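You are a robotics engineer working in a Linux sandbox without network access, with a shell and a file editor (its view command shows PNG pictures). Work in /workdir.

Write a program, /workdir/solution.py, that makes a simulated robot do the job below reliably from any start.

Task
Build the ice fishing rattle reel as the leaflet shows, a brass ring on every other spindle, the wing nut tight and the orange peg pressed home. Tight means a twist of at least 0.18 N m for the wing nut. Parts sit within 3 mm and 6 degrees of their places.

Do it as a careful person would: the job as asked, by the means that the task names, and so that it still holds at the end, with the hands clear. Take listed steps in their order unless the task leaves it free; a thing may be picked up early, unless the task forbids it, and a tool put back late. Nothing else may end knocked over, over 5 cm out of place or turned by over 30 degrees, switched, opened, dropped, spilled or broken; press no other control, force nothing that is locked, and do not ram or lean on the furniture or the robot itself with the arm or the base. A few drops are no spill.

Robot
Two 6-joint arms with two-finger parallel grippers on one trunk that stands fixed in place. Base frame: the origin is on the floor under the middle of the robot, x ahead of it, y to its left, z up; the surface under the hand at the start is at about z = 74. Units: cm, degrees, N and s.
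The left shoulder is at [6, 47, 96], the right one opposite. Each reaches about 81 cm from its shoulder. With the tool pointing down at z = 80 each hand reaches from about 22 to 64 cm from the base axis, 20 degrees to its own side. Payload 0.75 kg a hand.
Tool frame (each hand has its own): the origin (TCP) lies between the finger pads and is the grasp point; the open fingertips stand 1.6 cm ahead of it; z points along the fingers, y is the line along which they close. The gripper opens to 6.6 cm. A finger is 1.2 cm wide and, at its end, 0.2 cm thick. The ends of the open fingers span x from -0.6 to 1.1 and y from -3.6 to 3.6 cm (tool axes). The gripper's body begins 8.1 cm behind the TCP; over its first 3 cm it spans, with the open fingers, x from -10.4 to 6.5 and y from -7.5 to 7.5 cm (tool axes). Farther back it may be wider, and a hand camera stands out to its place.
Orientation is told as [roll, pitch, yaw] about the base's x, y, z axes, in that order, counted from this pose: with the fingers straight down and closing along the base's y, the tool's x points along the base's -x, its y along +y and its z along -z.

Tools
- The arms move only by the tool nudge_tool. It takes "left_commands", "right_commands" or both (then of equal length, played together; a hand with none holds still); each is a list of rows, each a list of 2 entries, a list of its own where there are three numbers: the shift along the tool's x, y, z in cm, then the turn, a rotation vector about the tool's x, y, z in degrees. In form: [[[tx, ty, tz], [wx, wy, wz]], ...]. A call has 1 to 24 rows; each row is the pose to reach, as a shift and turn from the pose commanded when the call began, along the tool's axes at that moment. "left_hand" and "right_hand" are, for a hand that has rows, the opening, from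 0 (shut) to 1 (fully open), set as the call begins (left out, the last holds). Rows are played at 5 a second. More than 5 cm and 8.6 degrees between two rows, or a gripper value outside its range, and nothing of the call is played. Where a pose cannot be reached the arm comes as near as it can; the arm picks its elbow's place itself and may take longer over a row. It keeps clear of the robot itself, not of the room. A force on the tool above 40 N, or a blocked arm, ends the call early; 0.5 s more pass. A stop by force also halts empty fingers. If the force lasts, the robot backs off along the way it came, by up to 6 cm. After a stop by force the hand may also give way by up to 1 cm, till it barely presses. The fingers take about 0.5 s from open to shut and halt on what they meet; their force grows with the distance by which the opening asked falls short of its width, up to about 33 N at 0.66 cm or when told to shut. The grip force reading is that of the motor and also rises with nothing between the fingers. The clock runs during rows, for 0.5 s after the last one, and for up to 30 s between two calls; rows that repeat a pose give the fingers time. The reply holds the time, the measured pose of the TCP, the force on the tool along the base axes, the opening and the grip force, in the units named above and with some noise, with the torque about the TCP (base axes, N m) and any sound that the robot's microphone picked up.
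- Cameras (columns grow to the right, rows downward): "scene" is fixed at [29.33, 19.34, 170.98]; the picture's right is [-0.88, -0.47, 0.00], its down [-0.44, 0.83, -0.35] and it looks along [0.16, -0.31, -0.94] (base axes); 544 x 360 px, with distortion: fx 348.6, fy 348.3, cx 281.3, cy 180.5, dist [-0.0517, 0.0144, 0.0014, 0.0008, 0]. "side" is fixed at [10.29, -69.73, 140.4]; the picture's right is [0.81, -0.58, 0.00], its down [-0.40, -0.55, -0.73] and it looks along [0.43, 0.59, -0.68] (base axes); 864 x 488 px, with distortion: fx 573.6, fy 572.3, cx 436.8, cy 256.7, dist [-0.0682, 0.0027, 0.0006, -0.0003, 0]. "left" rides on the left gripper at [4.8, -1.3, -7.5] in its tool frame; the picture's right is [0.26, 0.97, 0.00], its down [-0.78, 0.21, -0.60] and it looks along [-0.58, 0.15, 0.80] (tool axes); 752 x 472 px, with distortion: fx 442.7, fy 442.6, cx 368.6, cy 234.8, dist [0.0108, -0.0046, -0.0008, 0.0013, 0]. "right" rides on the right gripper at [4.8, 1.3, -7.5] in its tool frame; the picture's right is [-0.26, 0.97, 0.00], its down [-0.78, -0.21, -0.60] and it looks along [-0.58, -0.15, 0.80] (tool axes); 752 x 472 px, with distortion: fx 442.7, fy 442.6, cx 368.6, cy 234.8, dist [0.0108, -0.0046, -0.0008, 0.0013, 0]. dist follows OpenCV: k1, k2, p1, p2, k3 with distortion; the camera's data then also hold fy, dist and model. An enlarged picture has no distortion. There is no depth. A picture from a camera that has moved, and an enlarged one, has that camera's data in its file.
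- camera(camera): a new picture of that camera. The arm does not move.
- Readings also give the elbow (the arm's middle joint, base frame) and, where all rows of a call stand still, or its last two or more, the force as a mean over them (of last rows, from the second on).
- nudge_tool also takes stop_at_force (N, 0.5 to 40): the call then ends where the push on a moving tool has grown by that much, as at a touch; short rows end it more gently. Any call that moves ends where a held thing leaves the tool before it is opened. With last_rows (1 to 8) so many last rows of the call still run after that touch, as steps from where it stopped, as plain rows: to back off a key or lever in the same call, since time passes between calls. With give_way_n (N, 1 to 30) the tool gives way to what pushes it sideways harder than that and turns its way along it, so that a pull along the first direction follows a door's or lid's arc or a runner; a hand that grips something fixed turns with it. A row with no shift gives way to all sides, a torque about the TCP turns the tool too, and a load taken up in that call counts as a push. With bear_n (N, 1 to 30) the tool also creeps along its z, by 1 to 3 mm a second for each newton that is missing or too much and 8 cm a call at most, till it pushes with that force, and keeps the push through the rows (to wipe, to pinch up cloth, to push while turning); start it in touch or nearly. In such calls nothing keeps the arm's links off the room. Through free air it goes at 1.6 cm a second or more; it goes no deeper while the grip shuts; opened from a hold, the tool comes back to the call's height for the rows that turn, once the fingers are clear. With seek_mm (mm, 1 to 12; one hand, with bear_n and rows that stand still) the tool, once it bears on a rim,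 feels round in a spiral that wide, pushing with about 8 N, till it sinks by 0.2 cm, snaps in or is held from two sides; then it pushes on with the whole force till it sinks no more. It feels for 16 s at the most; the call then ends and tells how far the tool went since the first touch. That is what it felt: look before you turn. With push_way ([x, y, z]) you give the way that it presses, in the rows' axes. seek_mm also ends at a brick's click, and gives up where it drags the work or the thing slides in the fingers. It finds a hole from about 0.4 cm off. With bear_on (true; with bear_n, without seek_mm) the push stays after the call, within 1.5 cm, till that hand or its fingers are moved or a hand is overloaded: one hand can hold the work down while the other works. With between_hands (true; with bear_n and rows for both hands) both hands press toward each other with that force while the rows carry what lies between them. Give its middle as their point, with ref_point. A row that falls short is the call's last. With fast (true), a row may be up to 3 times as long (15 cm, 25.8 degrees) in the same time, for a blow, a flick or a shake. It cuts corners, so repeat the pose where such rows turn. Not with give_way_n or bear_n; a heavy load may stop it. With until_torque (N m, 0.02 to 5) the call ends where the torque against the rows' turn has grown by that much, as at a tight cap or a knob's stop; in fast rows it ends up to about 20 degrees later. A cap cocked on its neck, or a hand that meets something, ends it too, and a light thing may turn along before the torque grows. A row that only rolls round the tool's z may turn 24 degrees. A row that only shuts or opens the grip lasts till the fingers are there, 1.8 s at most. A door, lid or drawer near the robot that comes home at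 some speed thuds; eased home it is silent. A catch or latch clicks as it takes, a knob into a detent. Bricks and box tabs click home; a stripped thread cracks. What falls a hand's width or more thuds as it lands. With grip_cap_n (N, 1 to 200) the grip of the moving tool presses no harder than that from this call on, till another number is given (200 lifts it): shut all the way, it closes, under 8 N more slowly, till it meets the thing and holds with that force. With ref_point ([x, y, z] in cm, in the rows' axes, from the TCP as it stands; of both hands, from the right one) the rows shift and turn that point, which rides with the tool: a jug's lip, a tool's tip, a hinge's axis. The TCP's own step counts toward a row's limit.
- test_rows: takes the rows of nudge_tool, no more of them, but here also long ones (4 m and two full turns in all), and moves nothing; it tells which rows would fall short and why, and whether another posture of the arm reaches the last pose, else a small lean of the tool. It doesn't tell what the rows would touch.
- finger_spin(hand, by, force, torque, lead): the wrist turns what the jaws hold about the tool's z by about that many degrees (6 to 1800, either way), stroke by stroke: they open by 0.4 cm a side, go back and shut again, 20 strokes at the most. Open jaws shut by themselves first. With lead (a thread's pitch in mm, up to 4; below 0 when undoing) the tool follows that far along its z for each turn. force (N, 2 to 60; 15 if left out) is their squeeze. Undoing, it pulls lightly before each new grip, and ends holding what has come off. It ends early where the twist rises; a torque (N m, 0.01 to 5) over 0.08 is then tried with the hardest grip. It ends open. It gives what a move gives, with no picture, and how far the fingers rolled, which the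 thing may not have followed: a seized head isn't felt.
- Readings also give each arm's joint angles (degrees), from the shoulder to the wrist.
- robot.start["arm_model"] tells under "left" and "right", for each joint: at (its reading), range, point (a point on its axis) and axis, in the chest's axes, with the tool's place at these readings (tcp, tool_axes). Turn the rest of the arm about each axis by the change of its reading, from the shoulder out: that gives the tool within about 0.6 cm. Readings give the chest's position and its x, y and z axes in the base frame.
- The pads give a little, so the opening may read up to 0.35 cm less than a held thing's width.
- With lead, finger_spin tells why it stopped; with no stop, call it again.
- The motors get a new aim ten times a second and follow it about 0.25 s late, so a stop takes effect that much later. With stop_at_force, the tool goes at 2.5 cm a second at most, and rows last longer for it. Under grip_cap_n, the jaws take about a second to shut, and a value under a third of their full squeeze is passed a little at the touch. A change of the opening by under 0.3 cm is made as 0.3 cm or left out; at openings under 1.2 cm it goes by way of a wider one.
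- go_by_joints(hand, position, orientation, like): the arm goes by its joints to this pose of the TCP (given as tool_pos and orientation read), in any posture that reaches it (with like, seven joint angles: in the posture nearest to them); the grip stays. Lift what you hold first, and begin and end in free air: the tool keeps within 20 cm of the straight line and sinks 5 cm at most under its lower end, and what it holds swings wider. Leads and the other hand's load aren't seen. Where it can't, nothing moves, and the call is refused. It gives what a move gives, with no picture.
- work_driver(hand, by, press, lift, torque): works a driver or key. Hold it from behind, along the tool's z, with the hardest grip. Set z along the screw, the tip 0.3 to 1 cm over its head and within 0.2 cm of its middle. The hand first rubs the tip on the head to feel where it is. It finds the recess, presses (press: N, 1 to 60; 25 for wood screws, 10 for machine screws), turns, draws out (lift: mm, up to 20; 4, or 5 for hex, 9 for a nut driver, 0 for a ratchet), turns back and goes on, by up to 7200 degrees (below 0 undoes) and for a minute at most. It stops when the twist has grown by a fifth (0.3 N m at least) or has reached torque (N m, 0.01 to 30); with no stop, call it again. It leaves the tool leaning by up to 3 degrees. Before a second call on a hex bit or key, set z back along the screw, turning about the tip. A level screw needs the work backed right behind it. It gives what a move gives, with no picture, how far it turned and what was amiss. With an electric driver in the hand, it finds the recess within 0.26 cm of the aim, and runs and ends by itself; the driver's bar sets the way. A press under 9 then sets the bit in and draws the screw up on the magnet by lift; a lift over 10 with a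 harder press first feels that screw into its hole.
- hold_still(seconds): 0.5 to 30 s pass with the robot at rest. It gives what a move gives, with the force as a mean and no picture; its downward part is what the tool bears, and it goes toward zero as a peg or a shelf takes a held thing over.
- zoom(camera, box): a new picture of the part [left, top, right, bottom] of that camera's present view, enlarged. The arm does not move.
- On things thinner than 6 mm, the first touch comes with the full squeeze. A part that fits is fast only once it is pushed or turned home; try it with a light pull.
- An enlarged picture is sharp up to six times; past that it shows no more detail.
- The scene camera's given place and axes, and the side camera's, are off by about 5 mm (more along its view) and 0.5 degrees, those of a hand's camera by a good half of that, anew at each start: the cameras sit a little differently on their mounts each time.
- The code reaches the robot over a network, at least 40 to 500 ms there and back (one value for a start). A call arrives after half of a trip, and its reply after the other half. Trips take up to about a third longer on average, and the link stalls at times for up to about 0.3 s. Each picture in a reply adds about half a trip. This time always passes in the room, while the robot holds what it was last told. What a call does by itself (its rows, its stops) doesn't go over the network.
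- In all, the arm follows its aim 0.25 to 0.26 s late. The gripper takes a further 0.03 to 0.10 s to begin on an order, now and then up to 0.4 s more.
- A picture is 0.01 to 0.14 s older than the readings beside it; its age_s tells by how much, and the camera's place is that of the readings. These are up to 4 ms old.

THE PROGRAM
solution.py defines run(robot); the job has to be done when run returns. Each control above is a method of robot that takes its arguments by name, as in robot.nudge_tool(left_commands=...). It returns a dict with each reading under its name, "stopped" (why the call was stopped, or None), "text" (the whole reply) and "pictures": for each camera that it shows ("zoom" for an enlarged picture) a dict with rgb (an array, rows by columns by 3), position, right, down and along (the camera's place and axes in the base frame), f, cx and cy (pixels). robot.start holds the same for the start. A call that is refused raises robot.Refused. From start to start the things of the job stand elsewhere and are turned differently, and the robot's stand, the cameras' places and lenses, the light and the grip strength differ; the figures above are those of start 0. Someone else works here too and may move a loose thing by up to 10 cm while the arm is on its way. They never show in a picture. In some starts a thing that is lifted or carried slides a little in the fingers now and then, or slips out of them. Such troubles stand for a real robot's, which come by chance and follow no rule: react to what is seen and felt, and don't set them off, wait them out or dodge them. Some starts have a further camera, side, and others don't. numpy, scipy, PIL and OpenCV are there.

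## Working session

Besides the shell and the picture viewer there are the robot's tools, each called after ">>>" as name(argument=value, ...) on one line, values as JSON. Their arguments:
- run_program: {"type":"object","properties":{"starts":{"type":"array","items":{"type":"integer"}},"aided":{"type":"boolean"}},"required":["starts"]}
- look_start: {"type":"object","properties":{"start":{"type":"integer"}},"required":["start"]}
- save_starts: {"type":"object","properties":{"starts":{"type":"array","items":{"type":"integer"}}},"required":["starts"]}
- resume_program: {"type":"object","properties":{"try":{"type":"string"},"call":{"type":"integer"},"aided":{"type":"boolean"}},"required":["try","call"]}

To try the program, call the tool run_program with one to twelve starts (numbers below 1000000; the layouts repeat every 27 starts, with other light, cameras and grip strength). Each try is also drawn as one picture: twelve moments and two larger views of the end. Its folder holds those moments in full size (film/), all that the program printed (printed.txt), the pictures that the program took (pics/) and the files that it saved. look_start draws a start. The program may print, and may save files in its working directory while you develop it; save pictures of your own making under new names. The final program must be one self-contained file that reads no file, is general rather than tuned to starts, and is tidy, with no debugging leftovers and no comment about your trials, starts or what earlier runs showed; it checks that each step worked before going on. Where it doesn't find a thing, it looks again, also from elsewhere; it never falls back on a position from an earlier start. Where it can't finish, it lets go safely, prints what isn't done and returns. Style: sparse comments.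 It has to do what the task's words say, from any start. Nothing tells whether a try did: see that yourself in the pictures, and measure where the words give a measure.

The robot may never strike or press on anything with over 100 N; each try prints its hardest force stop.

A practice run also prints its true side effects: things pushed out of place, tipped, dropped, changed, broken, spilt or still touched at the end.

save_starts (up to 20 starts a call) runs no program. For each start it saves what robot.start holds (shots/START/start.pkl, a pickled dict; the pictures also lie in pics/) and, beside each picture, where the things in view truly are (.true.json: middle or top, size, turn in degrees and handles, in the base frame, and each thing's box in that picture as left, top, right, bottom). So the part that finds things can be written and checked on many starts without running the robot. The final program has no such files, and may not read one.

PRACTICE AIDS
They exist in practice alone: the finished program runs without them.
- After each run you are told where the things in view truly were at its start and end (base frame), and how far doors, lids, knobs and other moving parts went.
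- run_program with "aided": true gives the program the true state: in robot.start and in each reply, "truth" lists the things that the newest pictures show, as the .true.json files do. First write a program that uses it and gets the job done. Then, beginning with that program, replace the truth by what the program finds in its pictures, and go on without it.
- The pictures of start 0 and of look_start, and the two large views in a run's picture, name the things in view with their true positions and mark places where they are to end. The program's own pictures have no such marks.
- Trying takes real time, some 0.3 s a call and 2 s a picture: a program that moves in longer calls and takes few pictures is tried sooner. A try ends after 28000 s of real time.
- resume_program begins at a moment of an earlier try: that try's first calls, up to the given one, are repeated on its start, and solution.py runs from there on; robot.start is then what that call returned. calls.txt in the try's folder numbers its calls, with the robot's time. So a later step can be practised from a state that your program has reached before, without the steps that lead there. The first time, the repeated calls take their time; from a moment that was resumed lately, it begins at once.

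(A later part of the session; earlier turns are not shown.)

>>> run_program(starts=[351,352,353,354,355,356,357,358,359,360,361,362])

```text
start 351: the program ran to its end; ended at 910 s after 430 calls; force stops 0; side effects: none; picture: runs/068_start351/film.png
truly, at the start (base frame, cm): reel arm middle [47.4, -9.6, 80.5], turned -82.0 degrees; nylon spacer middle [42.9, 7.4, 74.6], turned 10.0 degrees; reel disc middle [46.1, 21.3, 75.2], turned -91.0 degrees; reel disc middle [61.9, 16.7, 75.2], turned 3.0 degrees; hub sleeve middle [33.1, 9.2, 75.6], turned -179.0 degrees; cage spindle middle [55.8, -26.4, 78.5], turned -95.0 degrees; cage spindle middle [60.2, -26.8, 78.5], turned -95.0 degrees; cage spindle middle [55.4, -30.4, 78.5], turned -95.0 degrees; cage spindle middle [59.8, -30.8, 78.5], turned -95.0 degrees; cage spindle middle [55.1, -34.4, 78.5], turned -95.0 degrees; cage spindle middle [59.5, -34.8, 78.5], turned -95.0 degrees; rattle ring middle [59.5, -18.3, 74.6], turned 106.0 degrees; rattle ring middle [65.8, -13.3, 74.6], turned -169.0 degrees; rattle ring middle [64.9, -23.7, 74.6], turned 8.0 degrees; drag washer middle [36.2, -14.8, 76.2], turned -91.0 degrees; steel collar middle [36.2, -19.3, 76.2], turned -91.0 degrees
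truly, at the end (base frame, cm): reel arm middle [36.4, 0.6, 80.5], turned -40.0 degrees; nylon spacer middle [31.9, 4.3, 76.6], turned -15.0 degrees; reel disc middle [31.8, 4.3, 78.4], turned -130.0 degrees; reel disc middle [31.8, 4.3, 84.0], turned -11.0 degrees; hub sleeve middle [31.9, 4.3, 81.2], turned -164.0 degrees; cage spindle middle [36.2, 3.5, 80.5], turned -5.0 degrees; cage spindle middle [29.0, 1.0, 80.5], turned -54.0 degrees; cage spindle middle [30.4, 8.5, 80.5], turned -44.0 degrees; cage spindle middle [33.3, 0.2, 80.5], turned -54.0 degrees; cage spindle middle [34.6, 7.6, 80.5], turned -52.0 degrees; cage spindle middle [27.5, 5.2, 80.5], turned -43.0 degrees; rattle ring middle [34.6, 7.6, 78.8], turned 126.0 degrees; rattle ring middle [33.3, 0.2, 78.8], turned -88.0 degrees; rattle ring middle [27.5, 5.1, 78.8], turned 56.0 degrees; drag washer middle [31.8, 4.3, 85.4], turned -116.0 degrees; steel collar middle [31.8, 4.3, 85.8], turned -160.0 degrees
The rattle reel is built.  t 910 calls 430 pics 79

start 352: the program ran to its end; ended at 1143 s after 503 calls; force stops 0; side effects: none; picture: runs/068_start352/film.png
truly, at the start (base frame, cm): reel arm middle [37.4, 7.7, 80.5], turned -89.0 degrees; nylon spacer middle [51.0, 4.9, 74.6], turned -113.0 degrees; reel disc middle [31.4, 37.6, 75.2], turned -91.0 degrees; reel disc middle [58.1, 31.9, 75.2], turned -109.0 degrees; hub sleeve middle [25.1, 25.3, 75.6], turned -19.0 degrees; cage spindle middle [33.7, -10.5, 78.5], turned -83.0 degrees; cage spindle middle [38.1, -10.0, 78.5], turned -83.0 degrees; cage spindle middle [34.2, -14.5, 78.5], turned -83.0 degrees; cage spindle middle [38.6, -13.9, 78.5], turned -83.0 degrees; cage spindle middle [34.7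, -18.5, 78.5], turned -83.0 degrees; cage spindle middle [39.1, -17.9, 78.5], turned -83.0 degrees; rattle ring middle [50.8, -31.6, 74.6], turned -158.0 degrees; rattle ring middle [24.4, 13.5, 74.6], turned -116.0 degrees; rattle ring middle [54.8, -4.5, 74.6], turned 34.0 degrees; drag washer middle [26.3, -10.7, 76.2], turned -91.0 degrees; steel collar middle [26.3, -15.2, 76.2], turned -91.0 degrees
truly, at the end (base frame, cm): reel arm middle [34.5, 4.0, 80.5], turned -14.0 degrees; nylon spacer middle [28.8, 5.4, 76.6], turned -180.0 degrees; reel disc middle [28.8, 5.4, 78.4], turned -57.0 degrees; reel disc middle [28.8, 5.4, 84.0], turned -117.0 degrees; hub sleeve middle [28.8, 5.4, 81.2], turned 63.0 degrees; cage spindle middle [24.4, 5.2, 80.5], turned -118.0 degrees; cage spindle middle [26.8, 1.5, 80.5], turned -71.0 degrees; cage spindle middle [26.4, 9.1, 80.5], turned -103.0 degrees; cage spindle middle [31.1, 1.7, 80.5], turned -44.0 degrees; cage spindle middle [30.8, 9.3, 80.5], turned -24.0 degrees; cage spindle middle [33.2, 5.6, 80.5], turned 38.0 degrees; rattle ring middle [26.9, 1.5, 78.8], turned -93.0 degrees; rattle ring middle [26.5, 9.1, 78.8], turned -81.0 degrees; rattle ring middle [33.3, 5.6, 78.8], turned 107.0 degrees; drag washer middle [28.8, 5.4, 85.4], turned -122.0 degrees; steel collar middle [28.8, 5.4, 85.8], turned -162.0 degrees
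   t 455.4 heard: thud stopped in row 7 (right hand): the held thing left the tool; the commanded pose is now the measured one
the ring slipped out of the fingers; looking again
the disc slipped out of the fingers; looking again
   t 1069.4 heard: thud stopped in row 7 (left hand): the held thing left the tool; the commanded pose is now the measured one
the peg slipped out of the fingers; looking again
The rattle reel is built.  t 1143 calls 503 pics 86

start 353: the program ran to its end; ended at 940 s after 430 calls; force stops 0; side effects: none; picture: runs/068_start353/film.png
truly, at the start (base frame, cm): reel arm middle [51.6, 0.0, 80.5], turned 133.0 degrees; nylon spacer middle [27.4, -4.0, 74.6], turned 52.0 degrees; reel disc middle [38.5, 28.0, 75.2], turned -166.0 degrees; reel disc middle [58.1, 23.8, 75.2], turned 53.0 degrees; hub sleeve middle [26.2, 5.7, 75.6], turned -154.0 degrees; cage spindle middle [45.5, -21.8, 78.5], turned -77.0 degrees; cage spindle middle [49.7, -20.8, 78.5], turned -77.0 degrees; cage spindle middle [46.4, -25.7, 78.5], turned -77.0 degrees; cage spindle middle [50.7, -24.7, 78.5], turned -77.0 degrees; cage spindle middle [47.3, -29.6, 78.5], turned -77.0 degrees; cage spindle middle [51.6, -28.6, 78.5], turned -77.0 degrees; rattle ring middle [26.5, -21.9, 74.6], turned -177.0 degrees; rattle ring middle [63.9, -15.3, 74.6], turned 134.0 degrees; rattle ring middle [32.6, 2.8, 74.6], turned 68.0 degrees; drag washer middle [35.0, -19.7, 76.2], turned -83.0 degrees; steel collar middle [35.6, -24.2, 76.2], turned -83.0 degrees
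truly, at the end (base frame, cm): reel arm middle [41.0, -2.6, 80.5], turned 101.0 degrees; nylon spacer middle [42.2, -8.4, 76.6], turned 123.0 degrees; reel disc middle [42.1, -8.4, 84.0], turned 56.0 degrees; reel disc middle [42.1, -8.3, 78.4], turned -4.0 degrees; hub sleeve middle [42.2, -8.3, 81.2], turned 113.0 degrees; cage spindle middle [40.1, -4.4, 80.5], turned -124.0 degrees; cage spindle middle [39.6, -12.0, 80.5], turned -64.0 degrees; cage spindle middle [46.5, -8.7, 80.5], turned -110.0 degrees; cage spindle middle [37.7, -8.1, 80.5], turned -64.0 degrees; cage spindle middle [44.5, -4.8, 80.5], turned -48.0 degrees; cage spindle middle [44.0, -12.3, 80.5], turned -34.0 degrees; rattle ring middle [40.1, -4.3, 78.8], turned -90.0 degrees; rattle ring middle [39.7, -11.9, 78.8], turned -171.0 degrees; rattle ring middle [46.4, -8.8, 78.8], turned 153.0 degrees; drag washer middle [42.1, -8.4, 85.4], turned -137.0 degrees; steel collar middle [42.1, -8.3, 85.8], turned -171.0 degrees
The rattle reel is built.  t 940 calls 430 pics 77

start 354: the program ran to its end; ended at 1209 s after 460 calls; force stops 0; side effects: none; picture: runs/068_start354/film.png
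truly, at the start (base frame, cm): reel arm middle [34.4, 7.4, 80.5], turned -88.0 degrees; nylon spacer middle [55.2, 4.8, 74.6], turned -142.0 degrees; reel disc middle [27.7, 38.8, 75.2], turned 9.0 degrees; reel disc middle [47.7, 36.6, 75.2], turned -122.0 degrees; hub sleeve middle [25.6, 26.4, 75.6], turned 149.0 degrees; cage spindle middle [48.2, -9.4, 78.5], turned -97.0 degrees; cage spindle middle [52.6, -9.9, 78.5], turned -97.0 degrees; cage spindle middle [47.7, -13.4, 78.5], turned -97.0 degrees; cage spindle middle [52.1, -13.9, 78.5], turned -97.0 degrees; cage spindle middle [47.3, -17.4, 78.5], turned -97.0 degrees; cage spindle middle [51.7, -17.9, 78.5], turned -97.0 degrees; rattle ring middle [41.1, -9.2, 74.6], turned -51.0 degrees; rattle ring middle [31.7, -34.2, 74.6], turned 173.0 degrees; rattle ring middle [46.0, 9.4, 74.6], turned -170.0 degrees; drag washer middle [25.9, -12.8, 76.2], turned -100.0 degrees; steel collar middle [25.1, -17.3, 76.2], turned -100.0 degrees
truly, at the end (base frame, cm): reel arm middle [31.9, 4.5, 80.5], turned -84.0 degrees; nylon spacer middle [31.3, 10.3, 76.6], turned 155.0 degrees; reel disc middle [31.3, 10.3, 78.4], turned -7.0 degrees; reel disc middle [31.3, 10.3, 84.0], turned -127.0 degrees; hub sleeve middle [31.4, 10.3, 81.2], turned 143.0 degrees; cage spindle middle [27.0, 10.8, 80.5], turned -51.0 degrees; cage spindle middle [28.7, 6.8, 80.5], turned -48.0 degrees; cage spindle middle [29.6, 14.4, 80.5], turned 5.0 degrees; cage spindle middle [33.0, 6.3, 80.5], turned -69.0 degrees; cage spindle middle [34.0, 13.8, 80.5], turned -43.0 degrees; cage spindle middle [35.7, 9.8, 80.5], turned -6.0 degrees; rattle ring middle [35.8, 9.8, 78.8], turned -133.0 degrees; rattle ring middle [28.8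, 6.9, 78.8], turned -74.0 degrees; rattle ring middle [29.7, 14.3, 78.8], turned 169.0 degrees; drag washer middle [31.3, 10.3, 85.3], turned -67.0 degrees; steel collar middle [31.3, 10.3, 85.8], turned 38.0 degrees
the reel arm is not where it was put; looking again
The rattle reel is built.  t 1208 calls 460 pics 83

start 355: the program ran to its end; ended at 1374 s after 684 calls; force stops 0; side effects: none; picture: runs/068_start355/film.png
truly, at the start (base frame, cm): reel arm middle [53.5, 14.4, 80.5], turned -123.0 degrees; nylon spacer middle [28.4, 12.2, 74.6], turned 10.0 degrees; reel disc middle [38.7, 37.8, 75.2], turned -109.0 degrees; reel disc middle [54.7, 38.6, 75.2], turned -173.0 degrees; hub sleeve middle [39.5, 17.6, 75.6], turned 170.0 degrees; cage spindle middle [50.7, -7.6, 78.5], turned -90.0 degrees; cage spindle middle [55.1, -7.7, 78.5], turned -90.0 degrees; cage spindle middle [50.6, -11.6, 78.5], turned -90.0 degrees; cage spindle middle [55.0, -11.7, 78.5], turned -90.0 degrees; cage spindle middle [50.6, -15.6, 78.5], turned -90.0 degrees; cage spindle middle [55.0, -15.7, 78.5], turned -90.0 degrees; rattle ring middle [31.9, 3.0, 74.6], turned -41.0 degrees; rattle ring middle [37.5, 1.0, 74.6], turned -112.0 degrees; rattle ring middle [37.9, -11.0, 74.6], turned 40.0 degrees; drag washer middle [29.7, -5.0, 76.2], turned -109.0 degrees; steel collar middle [28.3, -9.2, 76.2], turned -109.0 degrees
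truly, at the end (base frame, cm): reel arm middle [36.6, 3.1, 80.5], turned -117.0 degrees; nylon spacer middle [39.2, 8.3, 76.6], turned -46.0 degrees; reel disc middle [39.2, 8.3, 78.4], turned -101.0 degrees; reel disc middle [39.2, 8.3, 84.0], turned 138.0 degrees; hub sleeve middle [39.2, 8.3, 81.2], turned 139.0 degrees; cage spindle middle [35.9, 11.2, 80.5], turned -98.0 degrees; cage spindle middle [35.0, 6.9, 80.5], turned -98.0 degrees; cage spindle middle [40.0, 12.6, 80.5], turned -69.0 degrees; cage spindle middle [38.3, 4.0, 80.5], turned -93.0 degrees; cage spindle middle [43.4, 9.7, 80.5], turned -53.0 degrees; cage spindle middle [42.5, 5.4, 80.5], turned -98.0 degrees; rattle ring middle [43.3, 9.7, 78.8], turned 173.0 degrees; rattle ring middle [38.3, 4.1, 78.8], turned -78.0 degrees; rattle ring middle [36.0, 11.1, 78.8], turned -76.0 degrees; drag washer middle [39.2, 8.3, 85.3], turned -74.0 degrees; steel collar middle [39.2, 8.3, 85.8], turned -104.0 degrees
the wing nut did not come tight; looking again
the wing nut did not come tight; looking again
The rattle reel is built.  t 1373 calls 684 pics 108

start 356: the program ran to its end; ended at 1065 s after 434 calls; force stops 0; side effects: none; picture: runs/068_start356/film.png
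truly, at the start (base frame, cm): reel arm middle [49.7, 9.8, 80.5], turned -43.0 degrees; nylon spacer middle [36.7, 35.1, 74.6], turned 117.0 degrees; reel disc middle [49.0, 32.4, 75.2], turned 88.0 degrees; reel disc middle [63.0, 38.0, 75.2], turned -2.0 degrees; hub sleeve middle [65.8, 23.2, 75.6], turned -168.0 degrees; cage spindle middle [56.2, -8.8, 78.5], turned -99.0 degrees; cage spindle middle [60.5, -9.5, 78.5], turned -99.0 degrees; cage spindle middle [55.5, -12.8, 78.5], turned -99.0 degrees; cage spindle middle [59.9, -13.5, 78.5], turned -99.0 degrees; cage spindle middle [54.9, -16.7, 78.5], turned -99.0 degrees; cage spindle middle [59.2, -17.4, 78.5], turned -99.0 degrees; rattle ring middle [66.9, -15.4, 74.6], turned -94.0 degrees; rattle ring middle [30.7, -4.8, 74.6], turned 166.0 degrees; rattle ring middle [47.1, -7.9, 74.6], turned 6.0 degrees; drag washer middle [39.0, -9.0, 76.2], turned -102.0 degrees; steel collar middle [38.1, -13.4, 76.2], turned -102.0 degrees
truly, at the end (base frame, cm): reel arm middle [35.8, 3.4, 80.5], turned -45.0 degrees; nylon spacer middle [31.6, 7.5, 76.6], turned 75.0 degrees; reel disc middle [31.6, 7.5, 78.4], turned 47.0 degrees; reel disc middle [31.6, 7.5, 84.0], turned -73.0 degrees; hub sleeve middle [31.6, 7.6, 81.2], turned 179.0 degrees; cage spindle middle [27.3, 8.5, 80.5], turned -77.0 degrees; cage spindle middle [28.6, 4.3, 80.5], turned -47.0 degrees; cage spindle middle [30.3, 11.7, 80.5], turned -30.0 degrees; cage spindle middle [32.8, 3.3, 80.5], turned -71.0 degrees; cage spindle middle [34.6, 10.7, 80.5], turned -102.0 degrees; cage spindle middle [35.9, 6.5, 80.5], turned -40.0 degrees; rattle ring middle [28.7, 4.3, 78.8], turned -46.0 degrees; rattle ring middle [30.3, 11.8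, 78.8], turned -52.0 degrees; drag washer middle [31.6, 7.5, 85.4], turned -151.0 degrees; steel collar middle [31.5, 7.5, 85.8], turned -136.0 degrees; wing nut middle [31.6, 7.5, 87.1], turned -159.0 degrees
The rattle reel is built.  t 1065 calls 434 pics 80

start 357: the program ran to its end; ended at 1007 s after 415 calls; force stops 0; side effects: none; picture: runs/068_start357/film.png
truly, at the start (base frame, cm): reel arm middle [36.6, 3.5, 80.5], turned -94.0 degrees; nylon spacer middle [49.2, 1.9, 74.6], turned -76.0 degrees; reel disc middle [31.2, 26.0, 75.2], turned -142.0 degrees; reel disc middle [48.1, 23.6, 75.2], turned 92.0 degrees; hub sleeve middle [24.9, 3.6, 75.6], turned -100.0 degrees; cage spindle middle [37.5, -19.8, 78.5], turned -114.0 degrees; cage spindle middle [41.5, -21.6, 78.5], turned -114.0 degrees; cage spindle middle [35.8, -23.4, 78.5], turned -114.0 degrees; cage spindle middle [39.8, -25.2, 78.5], turned -114.0 degrees; cage spindle middle [34.2, -27.0, 78.5], turned -114.0 degrees; cage spindle middle [38.2, -28.9, 78.5], turned -114.0 degrees; rattle ring middle [51.6, 11.0, 74.6], turned -90.0 degrees; rattle ring middle [51.0, -4.2, 74.6], turned 2.0 degrees; rattle ring middle [52.8, -22.0, 74.6], turned 128.0 degrees; drag washer middle [22.9, -14.4, 76.2], turned -65.0 degrees; steel collar middle [24.8, -18.4, 76.2], turned -65.0 degrees
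truly, at the end (base frame, cm): reel arm middle [36.3, 3.3, 80.5], turned -92.0 degrees; nylon spacer middle [36.5, 9.1, 76.6], turned -106.0 degrees; reel disc middle [36.5, 9.1, 78.4], turned 149.0 degrees; reel disc middle [36.4, 9.1, 84.0], turned 89.0 degrees; hub sleeve middle [36.5, 9.1, 81.2], turned 4.0 degrees; cage spindle middle [36.4, 4.7, 80.5], turned -136.0 degrees; cage spindle middle [40.3, 11.2, 80.5], turned 151.0 degrees; cage spindle middle [40.2, 6.8, 80.5], turned -118.0 degrees; cage spindle middle [32.6, 6.9, 80.5], turned -106.0 degrees; cage spindle middle [36.5, 13.5, 80.5], turned 10.0 degrees; cage spindle middle [32.6, 11.3, 80.5], turned 180.0 degrees; rattle ring middle [36.3, 4.8, 78.8], turned 13.0 degrees; rattle ring middle [40.2, 11.2, 78.8], turned -90.0 degrees; rattle ring middle [32.5, 11.3, 78.8], turned 110.0 degrees; drag washer middle [36.5, 9.1, 85.4], turned -139.0 degrees; steel collar middle [36.4, 9.1, 85.8], turned -125.0 degrees
there is no way to put the wing nut on; looking again
there is no way to put the wing nut on; looking again
there is no way to put the wing nut on; looking again
there is no way to put the wing nut on; looking again
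there is no way to put the wing nut on; looking again
there is no way to put the wing nut on; looking again
there is no way to put the wing nut on; looking again
Stopped: too many attempts have failed. Not done: wing nut (1 to fit), peg (1 to fit), tightening the wing nut, pressing the peg home.  t 1007 calls 415 pics 66

start 358: the program ran to its end; ended at 1063 s after 456 calls; force stops 0; side effects: none; picture: runs/068_start358/film.png
truly, at the start (base frame, cm): reel arm middle [47.4, 13.6, 80.5], turned -65.0 degrees; nylon spacer middle [22.5, 9.4, 74.6], turned -77.0 degrees; reel disc middle [27.8, 33.8, 75.2], turned 14.0 degrees; reel disc middle [48.2, 42.6, 75.2], turned -10.0 degrees; hub sleeve middle [32.7, -7.3, 75.6], turned 103.0 degrees; cage spindle middle [36.2, -14.6, 78.5], turned -89.0 degrees; cage spindle middle [40.6, -14.5, 78.5], turned -89.0 degrees; cage spindle middle [36.3, -18.6, 78.5], turned -89.0 degrees; cage spindle middle [40.7, -18.5, 78.5], turned -89.0 degrees; cage spindle middle [36.3, -22.6, 78.5], turned -89.0 degrees; cage spindle middle [40.7, -22.5, 78.5], turned -89.0 degrees; rattle ring middle [25.2, 19.4, 74.6], turned -157.0 degrees; rattle ring middle [47.1, -11.3, 74.6], turned 27.0 degrees; rattle ring middle [28.3, -1.7, 74.6], turned 72.0 degrees; drag washer middle [25.8, -8.7, 76.2], turned -89.0 degrees; steel collar middle [25.8, -13.2, 76.2], turned -89.0 degrees
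truly, at the end (base frame, cm): reel arm middle [38.7, 0.9, 80.5], turned -64.0 degrees; nylon spacer middle [36.1, 6.2, 76.6], turned -113.0 degrees; reel disc middle [36.1, 6.2, 78.4], turned 83.0 degrees; reel disc middle [36.1, 6.2, 84.0], turned -37.0 degrees; hub sleeve middle [36.1, 6.2, 81.2], turned 112.0 degrees; cage spindle middle [39.6, 3.6, 80.5], turned -18.0 degrees; cage spindle middle [35.6, 1.9, 80.5], turned -70.0 degrees; cage spindle middle [40.2, 8.0, 80.5], turned -45.0 degrees; cage spindle middle [32.1, 4.5, 80.5], turned -70.0 degrees; cage spindle middle [36.6, 10.6, 80.5], turned -110.0 degrees; cage spindle middle [32.6, 8.9, 80.5], turned -47.0 degrees; rattle ring middle [39.5, 3.7, 78.8], turned -134.0 degrees; rattle ring middle [32.0, 4.6, 78.8], turned 23.0 degrees; rattle ring middle [36.5, 10.7, 78.8], turned -68.0 degrees; drag washer middle [36.1, 6.2, 85.4], turned -139.0 degrees; steel collar middle [36.1, 6.2, 85.8], turned 174.0 degrees
the reel arm is not where it was; looking again
The rattle reel is built.  t 1063 calls 456 pics 82

start 359: the program ran to its end; ended at 1122 s after 455 calls; force stops 0; side effects: none; picture: runs/068_start359/film.png
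truly, at the start (base frame, cm): reel arm middle [40.2, 5.5, 80.5], turned -90.0 degrees; nylon spacer middle [26.8, 12.4, 74.6], turned -106.0 degrees; reel disc middle [35.9, 27.8, 75.2], turned -69.0 degrees; reel disc middle [53.5, 19.4, 75.2], turned 88.0 degrees; hub sleeve middle [26.0, -3.9, 75.6], turned 133.0 degrees; cage spindle middle [49.8, -19.3, 78.5], turned -104.0 degrees; cage spindle middle [54.1, -20.4, 78.5], turned -104.0 degrees; cage spindle middle [48.8, -23.2, 78.5], turned -104.0 degrees; cage spindle middle [53.1, -24.3, 78.5], turned -104.0 degrees; cage spindle middle [47.8, -27.1, 78.5], turned -104.0 degrees; cage spindle middle [52.1, -28.2, 78.5], turned -104.0 degrees; rattle ring middle [41.3, -31.9, 74.6], turned -149.0 degrees; rattle ring middle [59.0, -4.9, 74.6], turned 168.0 degrees; rattle ring middle [36.1, -33.7, 74.6], turned 115.0 degrees; drag washer middle [30.4, -10.0, 76.2], turned -94.0 degrees; steel collar middle [30.1, -14.5, 76.2], turned -94.0 degrees
truly, at the end (base frame, cm): reel arm middle [38.0, 0.4, 80.5], turned -87.0 degrees; nylon spacer middle [37.7, 6.2, 76.6], turned -74.0 degrees; reel disc middle [37.6, 6.2, 84.0], turned -117.0 degrees; reel disc middle [37.6, 6.2, 78.4], turned 64.0 degrees; hub sleeve middle [37.7, 6.2, 81.2], turned -148.0 degrees; cage spindle middle [40.0, 2.5, 80.5], turned -71.0 degrees; cage spindle middle [35.7, 2.3, 80.5], turned -73.0 degrees; cage spindle middle [42.0, 6.4, 80.5], turned -102.0 degrees; cage spindle middle [33.2, 6.0, 80.5], turned -73.0 degrees; cage spindle middle [39.6, 10.1, 80.5], turned -129.0 degrees; cage spindle middle [35.2, 9.9, 80.5], turned -132.0 degrees; rattle ring middle [35.2, 9.8, 78.8], turned 122.0 degrees; rattle ring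 middle [42.1, 6.5, 78.8], turned -143.0 degrees; rattle ring middle [35.7, 2.2, 78.8], turned -151.0 degrees; drag washer middle [37.6, 6.2, 85.4], turned -89.0 degrees; steel collar middle [37.6, 6.2, 85.8], turned -89.0 degrees
the fingers did not close on the ring; looking again
The rattle reel is built.  t 1122 calls 455 pics 85

start 360: the program ran to its end; ended at 1054 s after 439 calls; force stops 0; side effects: none; picture: runs/068_start360/film.png
truly, at the start (base frame, cm): reel arm middle [50.9, 9.7, 80.5], turned -71.0 degrees; nylon spacer middle [27.6, 10.4, 74.6], turned 12.0 degrees; reel disc middle [30.2, 35.3, 75.2], turned -93.0 degrees; reel disc middle [60.6, 42.7, 75.2], turned 26.0 degrees; hub sleeve middle [49.4, 25.5, 75.6], turned 1.0 degrees; cage spindle middle [50.6, -9.6, 78.5], turned -80.0 degrees; cage spindle middle [55.0, -8.9, 78.5], turned -80.0 degrees; cage spindle middle [51.3, -13.5, 78.5], turned -80.0 degrees; cage spindle middle [55.6, -12.8, 78.5], turned -80.0 degrees; cage spindle middle [52.0, -17.5, 78.5], turned -80.0 degrees; cage spindle middle [56.3, -16.7, 78.5], turned -80.0 degrees; rattle ring middle [30.9, 1.5, 74.6], turned 127.0 degrees; rattle ring middle [66.4, -24.9, 74.6], turned -17.0 degrees; rattle ring middle [43.0, -32.9, 74.6], turned 136.0 degrees; drag washer middle [32.3, -12.5, 76.2], turned -89.0 degrees; steel collar middle [32.3, -17.0, 76.2], turned -89.0 degrees
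truly, at the end (base frame, cm): reel arm middle [36.0, 1.5, 80.5], turned 2.0 degrees; nylon spacer middle [30.1, 1.3, 76.6], turned 73.0 degrees; reel disc middle [30.2, 1.3, 78.4], turned -135.0 degrees; reel disc middle [30.1, 1.3, 84.0], turned -15.0 degrees; hub sleeve middle [30.1, 1.3, 81.2], turned -28.0 degrees; cage spindle middle [34.4, 0.1, 80.5], turned -12.0 degrees; cage spindle middle [27.1, -1.9, 80.5], turned -58.0 degrees; cage spindle middle [29.0, 5.5, 80.5], turned -15.0 degrees; cage spindle middle [31.3, -3.0, 80.5], turned -58.0 degrees; cage spindle middle [33.3, 4.4, 80.5], turned -57.0 degrees; cage spindle middle [25.9, 2.3, 80.5], turned -76.0 degrees; rattle ring middle [34.5, 0.2, 78.8], turned 175.0 degrees; rattle ring middle [27.1, -1.9, 78.8], turned 60.0 degrees; rattle ring middle [28.9, 5.4, 78.8], turned -102.0 degrees; drag washer middle [30.1, 1.3, 85.4], turned -120.0 degrees; steel collar middle [30.1, 1.2, 85.8], turned -167.0 degrees
The rattle reel is built.  t 1054 calls 439 pics 80

start 361: the program ran to its end; ended at 1036 s after 460 calls; force stops 0; side effects: none; picture: runs/068_start361/film.png
truly, at the start (base frame, cm): reel arm middle [43.6, 17.0, 80.5], turned 107.0 degrees; nylon spacer middle [27.1, 14.8, 74.6], turned -21.0 degrees; reel disc middle [33.8, 40.4, 75.2], turned -97.0 degrees; reel disc middle [52.7, 45.1, 75.2], turned -162.0 degrees; hub sleeve middle [61.1, 21.8, 75.6], turned -115.0 degrees; cage spindle middle [50.3, -5.7, 78.5], turned -85.0 degrees; cage spindle middle [54.7, -5.3, 78.5], turned -85.0 degrees; cage spindle middle [50.6, -9.7, 78.5], turned -85.0 degrees; cage spindle middle [55.0, -9.3, 78.5], turned -85.0 degrees; cage spindle middle [50.9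, -13.7, 78.5], turned -85.0 degrees; cage spindle middle [55.3, -13.3, 78.5], turned -85.0 degrees; rattle ring middle [22.6, -12.6, 74.6], turned -121.0 degrees; rattle ring middle [26.8, -24.6, 74.6], turned -53.0 degrees; rattle ring middle [55.3, 4.1, 74.6], turned 69.0 degrees; drag washer middle [37.0, -9.0, 76.2], turned -98.0 degrees; steel collar middle [36.4, -13.5, 76.2], turned -98.0 degrees
truly, at the end (base frame, cm): reel arm middle [34.7, 0.9, 80.5], turned -14.0 degrees; nylon spacer middle [29.1, 2.3, 76.6], turned 167.0 degrees; reel disc middle [29.1, 2.3, 78.4], turned -165.0 degrees; reel disc middle [29.1, 2.3, 84.0], turned 135.0 degrees; hub sleeve middle [29.1, 2.3, 81.2], turned -145.0 degrees; cage spindle middle [32.2, -0.8, 80.5], turned -58.0 degrees; cage spindle middle [28.0, -1.9, 80.5], turned -30.0 degrees; cage spindle middle [33.4, 3.5, 80.5], turned 3.0 degrees; cage spindle middle [24.9, 1.2, 80.5], turned -44.0 degrees; cage spindle middle [30.3, 6.6, 80.5], turned -40.0 degrees; cage spindle middle [26.0, 5.4, 80.5], turned 13.0 degrees; rattle ring middle [32.3, -0.7, 78.8], turned 180.0 degrees; rattle ring middle [25.0, 1.2, 78.8], turned -22.0 degrees; rattle ring middle [30.3, 6.6, 78.8], turned 9.0 degrees; drag washer middle [29.1, 2.3, 85.4], turned -168.0 degrees; steel collar middle [29.1, 2.3, 85.8], turned -174.0 degrees
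the spacer slipped out of the fingers; looking again
The rattle reel is built.  t 1036 calls 460 pics 83

start 362: the program ran to its end; ended at 1292 s after 473 calls; force stops 0; side effects: none; picture: runs/068_start362/film.png
truly, at the start (base frame, cm): reel arm middle [43.0, 24.1, 80.5], turned -90.0 degrees; nylon spacer middle [30.7, 15.2, 74.6], turned 79.0 degrees; reel disc middle [40.4, 55.7, 75.2], turned 3.0 degrees; reel disc middle [57.2, 28.9, 75.2], turned -175.0 degrees; hub sleeve middle [32.6, 28.5, 75.6], turned 65.0 degrees; cage spindle middle [52.5, 5.2, 78.5], turned -126.0 degrees; cage spindle middle [56.1, 2.6, 78.5], turned -126.0 degrees; cage spindle middle [50.1, 2.0, 78.5], turned -126.0 degrees; cage spindle middle [53.7, -0.6, 78.5], turned -126.0 degrees; cage spindle middle [47.8, -1.2, 78.5], turned -126.0 degrees; cage spindle middle [51.3, -3.8, 78.5], turned -126.0 degrees; rattle ring middle [53.5, 14.9, 74.6], turned -39.0 degrees; rattle ring middle [37.6, -2.1, 74.6], turned -91.0 degrees; rattle ring middle [31.0, -14.9, 74.6], turned -50.0 degrees; drag washer middle [25.8, 6.3, 76.2], turned -74.0 degrees; steel collar middle [27.0, 2.0, 76.2], turned -74.0 degrees
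truly, at the end (base frame, cm): reel arm middle [31.6, 15.5, 80.5], turned 8.0 degrees; nylon spacer middle [25.9, 14.7, 76.6], turned 69.0 degrees; reel disc middle [25.9, 14.8, 84.0], turned -97.0 degrees; reel disc middle [25.9, 14.8, 78.4], turned 83.0 degrees; hub sleeve middle [25.8, 14.8, 81.2], turned 42.0 degrees; cage spindle middle [25.4, 10.4, 80.5], turned -53.0 degrees; cage spindle middle [21.8, 13.0, 80.5], turned 117.0 degrees; cage spindle middle [22.4, 17.4, 80.5], turned 150.0 degrees; cage spindle middle [29.4, 12.1, 80.5], turned -93.0 degrees; cage spindle middle [26.4, 19.1, 80.5], turned 165.0 degrees; cage spindle middle [29.9, 16.5, 80.5], turned 139.0 degrees; rattle ring middle [25.3, 10.5, 78.8], turned -108.0 degrees; rattle ring middle [29.8, 16.6, 78.8], turned 172.0 degrees; rattle ring middle [22.4, 17.4, 78.8], turned -103.0 degrees; drag washer middle [25.9, 14.8, 85.4], turned -113.0 degrees; steel collar middle [25.9, 14.8, 85.8], turned -113.0 degrees
the spacer is not where it was; looking again
The rattle reel is built.  t 1292 calls 473 pics 86
```

```bash
cd /workdir; ls; wc -l src/*.py; cat lg.sh; cat mk.sh; ls runs/068_start357 | head -50
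```

```text
__pycache__
a1.py
a2.py
c1.py
c2.py
c3.py
d1.py
d2.py
d3.py
d4.py
dev.py
e1.py
e2.py
e3.py
e4.py
e5.py
e6.py
e7.py
ed.py
exp.py
exp_1to9.py
exp_drop.py
exp_e.py
exp_far.py
exp_full.py
exp_id.py
exp_nut.py
exp_nut2.py
exp_p.py
exp_roll.py
exp_slip.py
exp_t.py
exp_tail.py
exp_thin.py
exp_tmp.py
final.py
g1.py
g2.py
g3.py
g4.py
h1.py
h2.py
lay.py
lg.sh
lib.py
m1.py
m2.py
m3.py
m4.py
m5.py
m6.py
m7.py
m8.py
m9.py
mfit.py
mk.sh
mkover.py
mont.py
over
p1.py
p2.py
p3.py
p4.py
pics
plot.py
redo.py
runs
s1.py
s2.py
shots
showlog.py
showmoves.py
sim.py
slides.py
solution.py
src
src_ctx10
src_ctx11
src_ctx4
src_ctx6
src_ctx8
src_ctx9
start0
t.py
t0.py
t1.py
t2.py
t3.py
t4.py
t5.py
t6.py
t7.py
t8.py
v
   123 src/10_geom.py
   155 src/20_models.py
    79 src/25_parts.py
   145 src/30_vision.py
   181 src/35_filter.py
   223 src/40_arm.py
    90 src/50_bench.py
   199 src/55_survey.py
   269 src/60_plan.py
   300 src/70_moves.py
   162 src/75_hunt.py
   531 src/80_job.py
    13 src/90_run.py
    93 src/kin0.py
   105 src/vis0.py
  2668 total
#!/bin/bash
# lg.sh run start [from] [lines] [width]
grep -v "^  lower\|^  land\|^    land\|gripped\|stroke\|MISS spindle share 0.[0-3]\|== call.* audit" runs/$1_start$2/log.txt | sed -n "/${3:-.}/,\$p" | head -${4:-60} | cut -c1-${5:-150}
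#!/bin/bash
cd /workdir; cat src/[0-9]*.py dev.py ${1:-exp.py} > solution.py; python -m py_compile solution.py && echo ok
LOG.pkl
calls.txt
ck_114.pkl
ck_127.pkl
ck_13.pkl
ck_140.pkl
ck_153.pkl
ck_184.pkl
ck_205.pkl
ck_22.pkl
ck_221.pkl
ck_237.pkl
ck_241.pkl
ck_259.pkl
ck_279.pkl
ck_293.pkl
ck_307.pkl
ck_322.pkl
ck_337.pkl
ck_352.pkl
ck_367.pkl
ck_382.pkl
ck_397.pkl
ck_4.pkl
ck_40.pkl
ck_59.pkl
ck_76.pkl
ck_99.pkl
film
film.png
log.txt
over1.jpg
over1.pkl
over2.jpg
over2.pkl
over3.jpg
over3.pkl
over4.jpg
over4.pkl
over5.jpg
over5.pkl
over6.jpg
over6.pkl
over7.jpg
over7.pkl
over8.jpg
over8.pkl
over9.jpg
over9.pkl
pics
```

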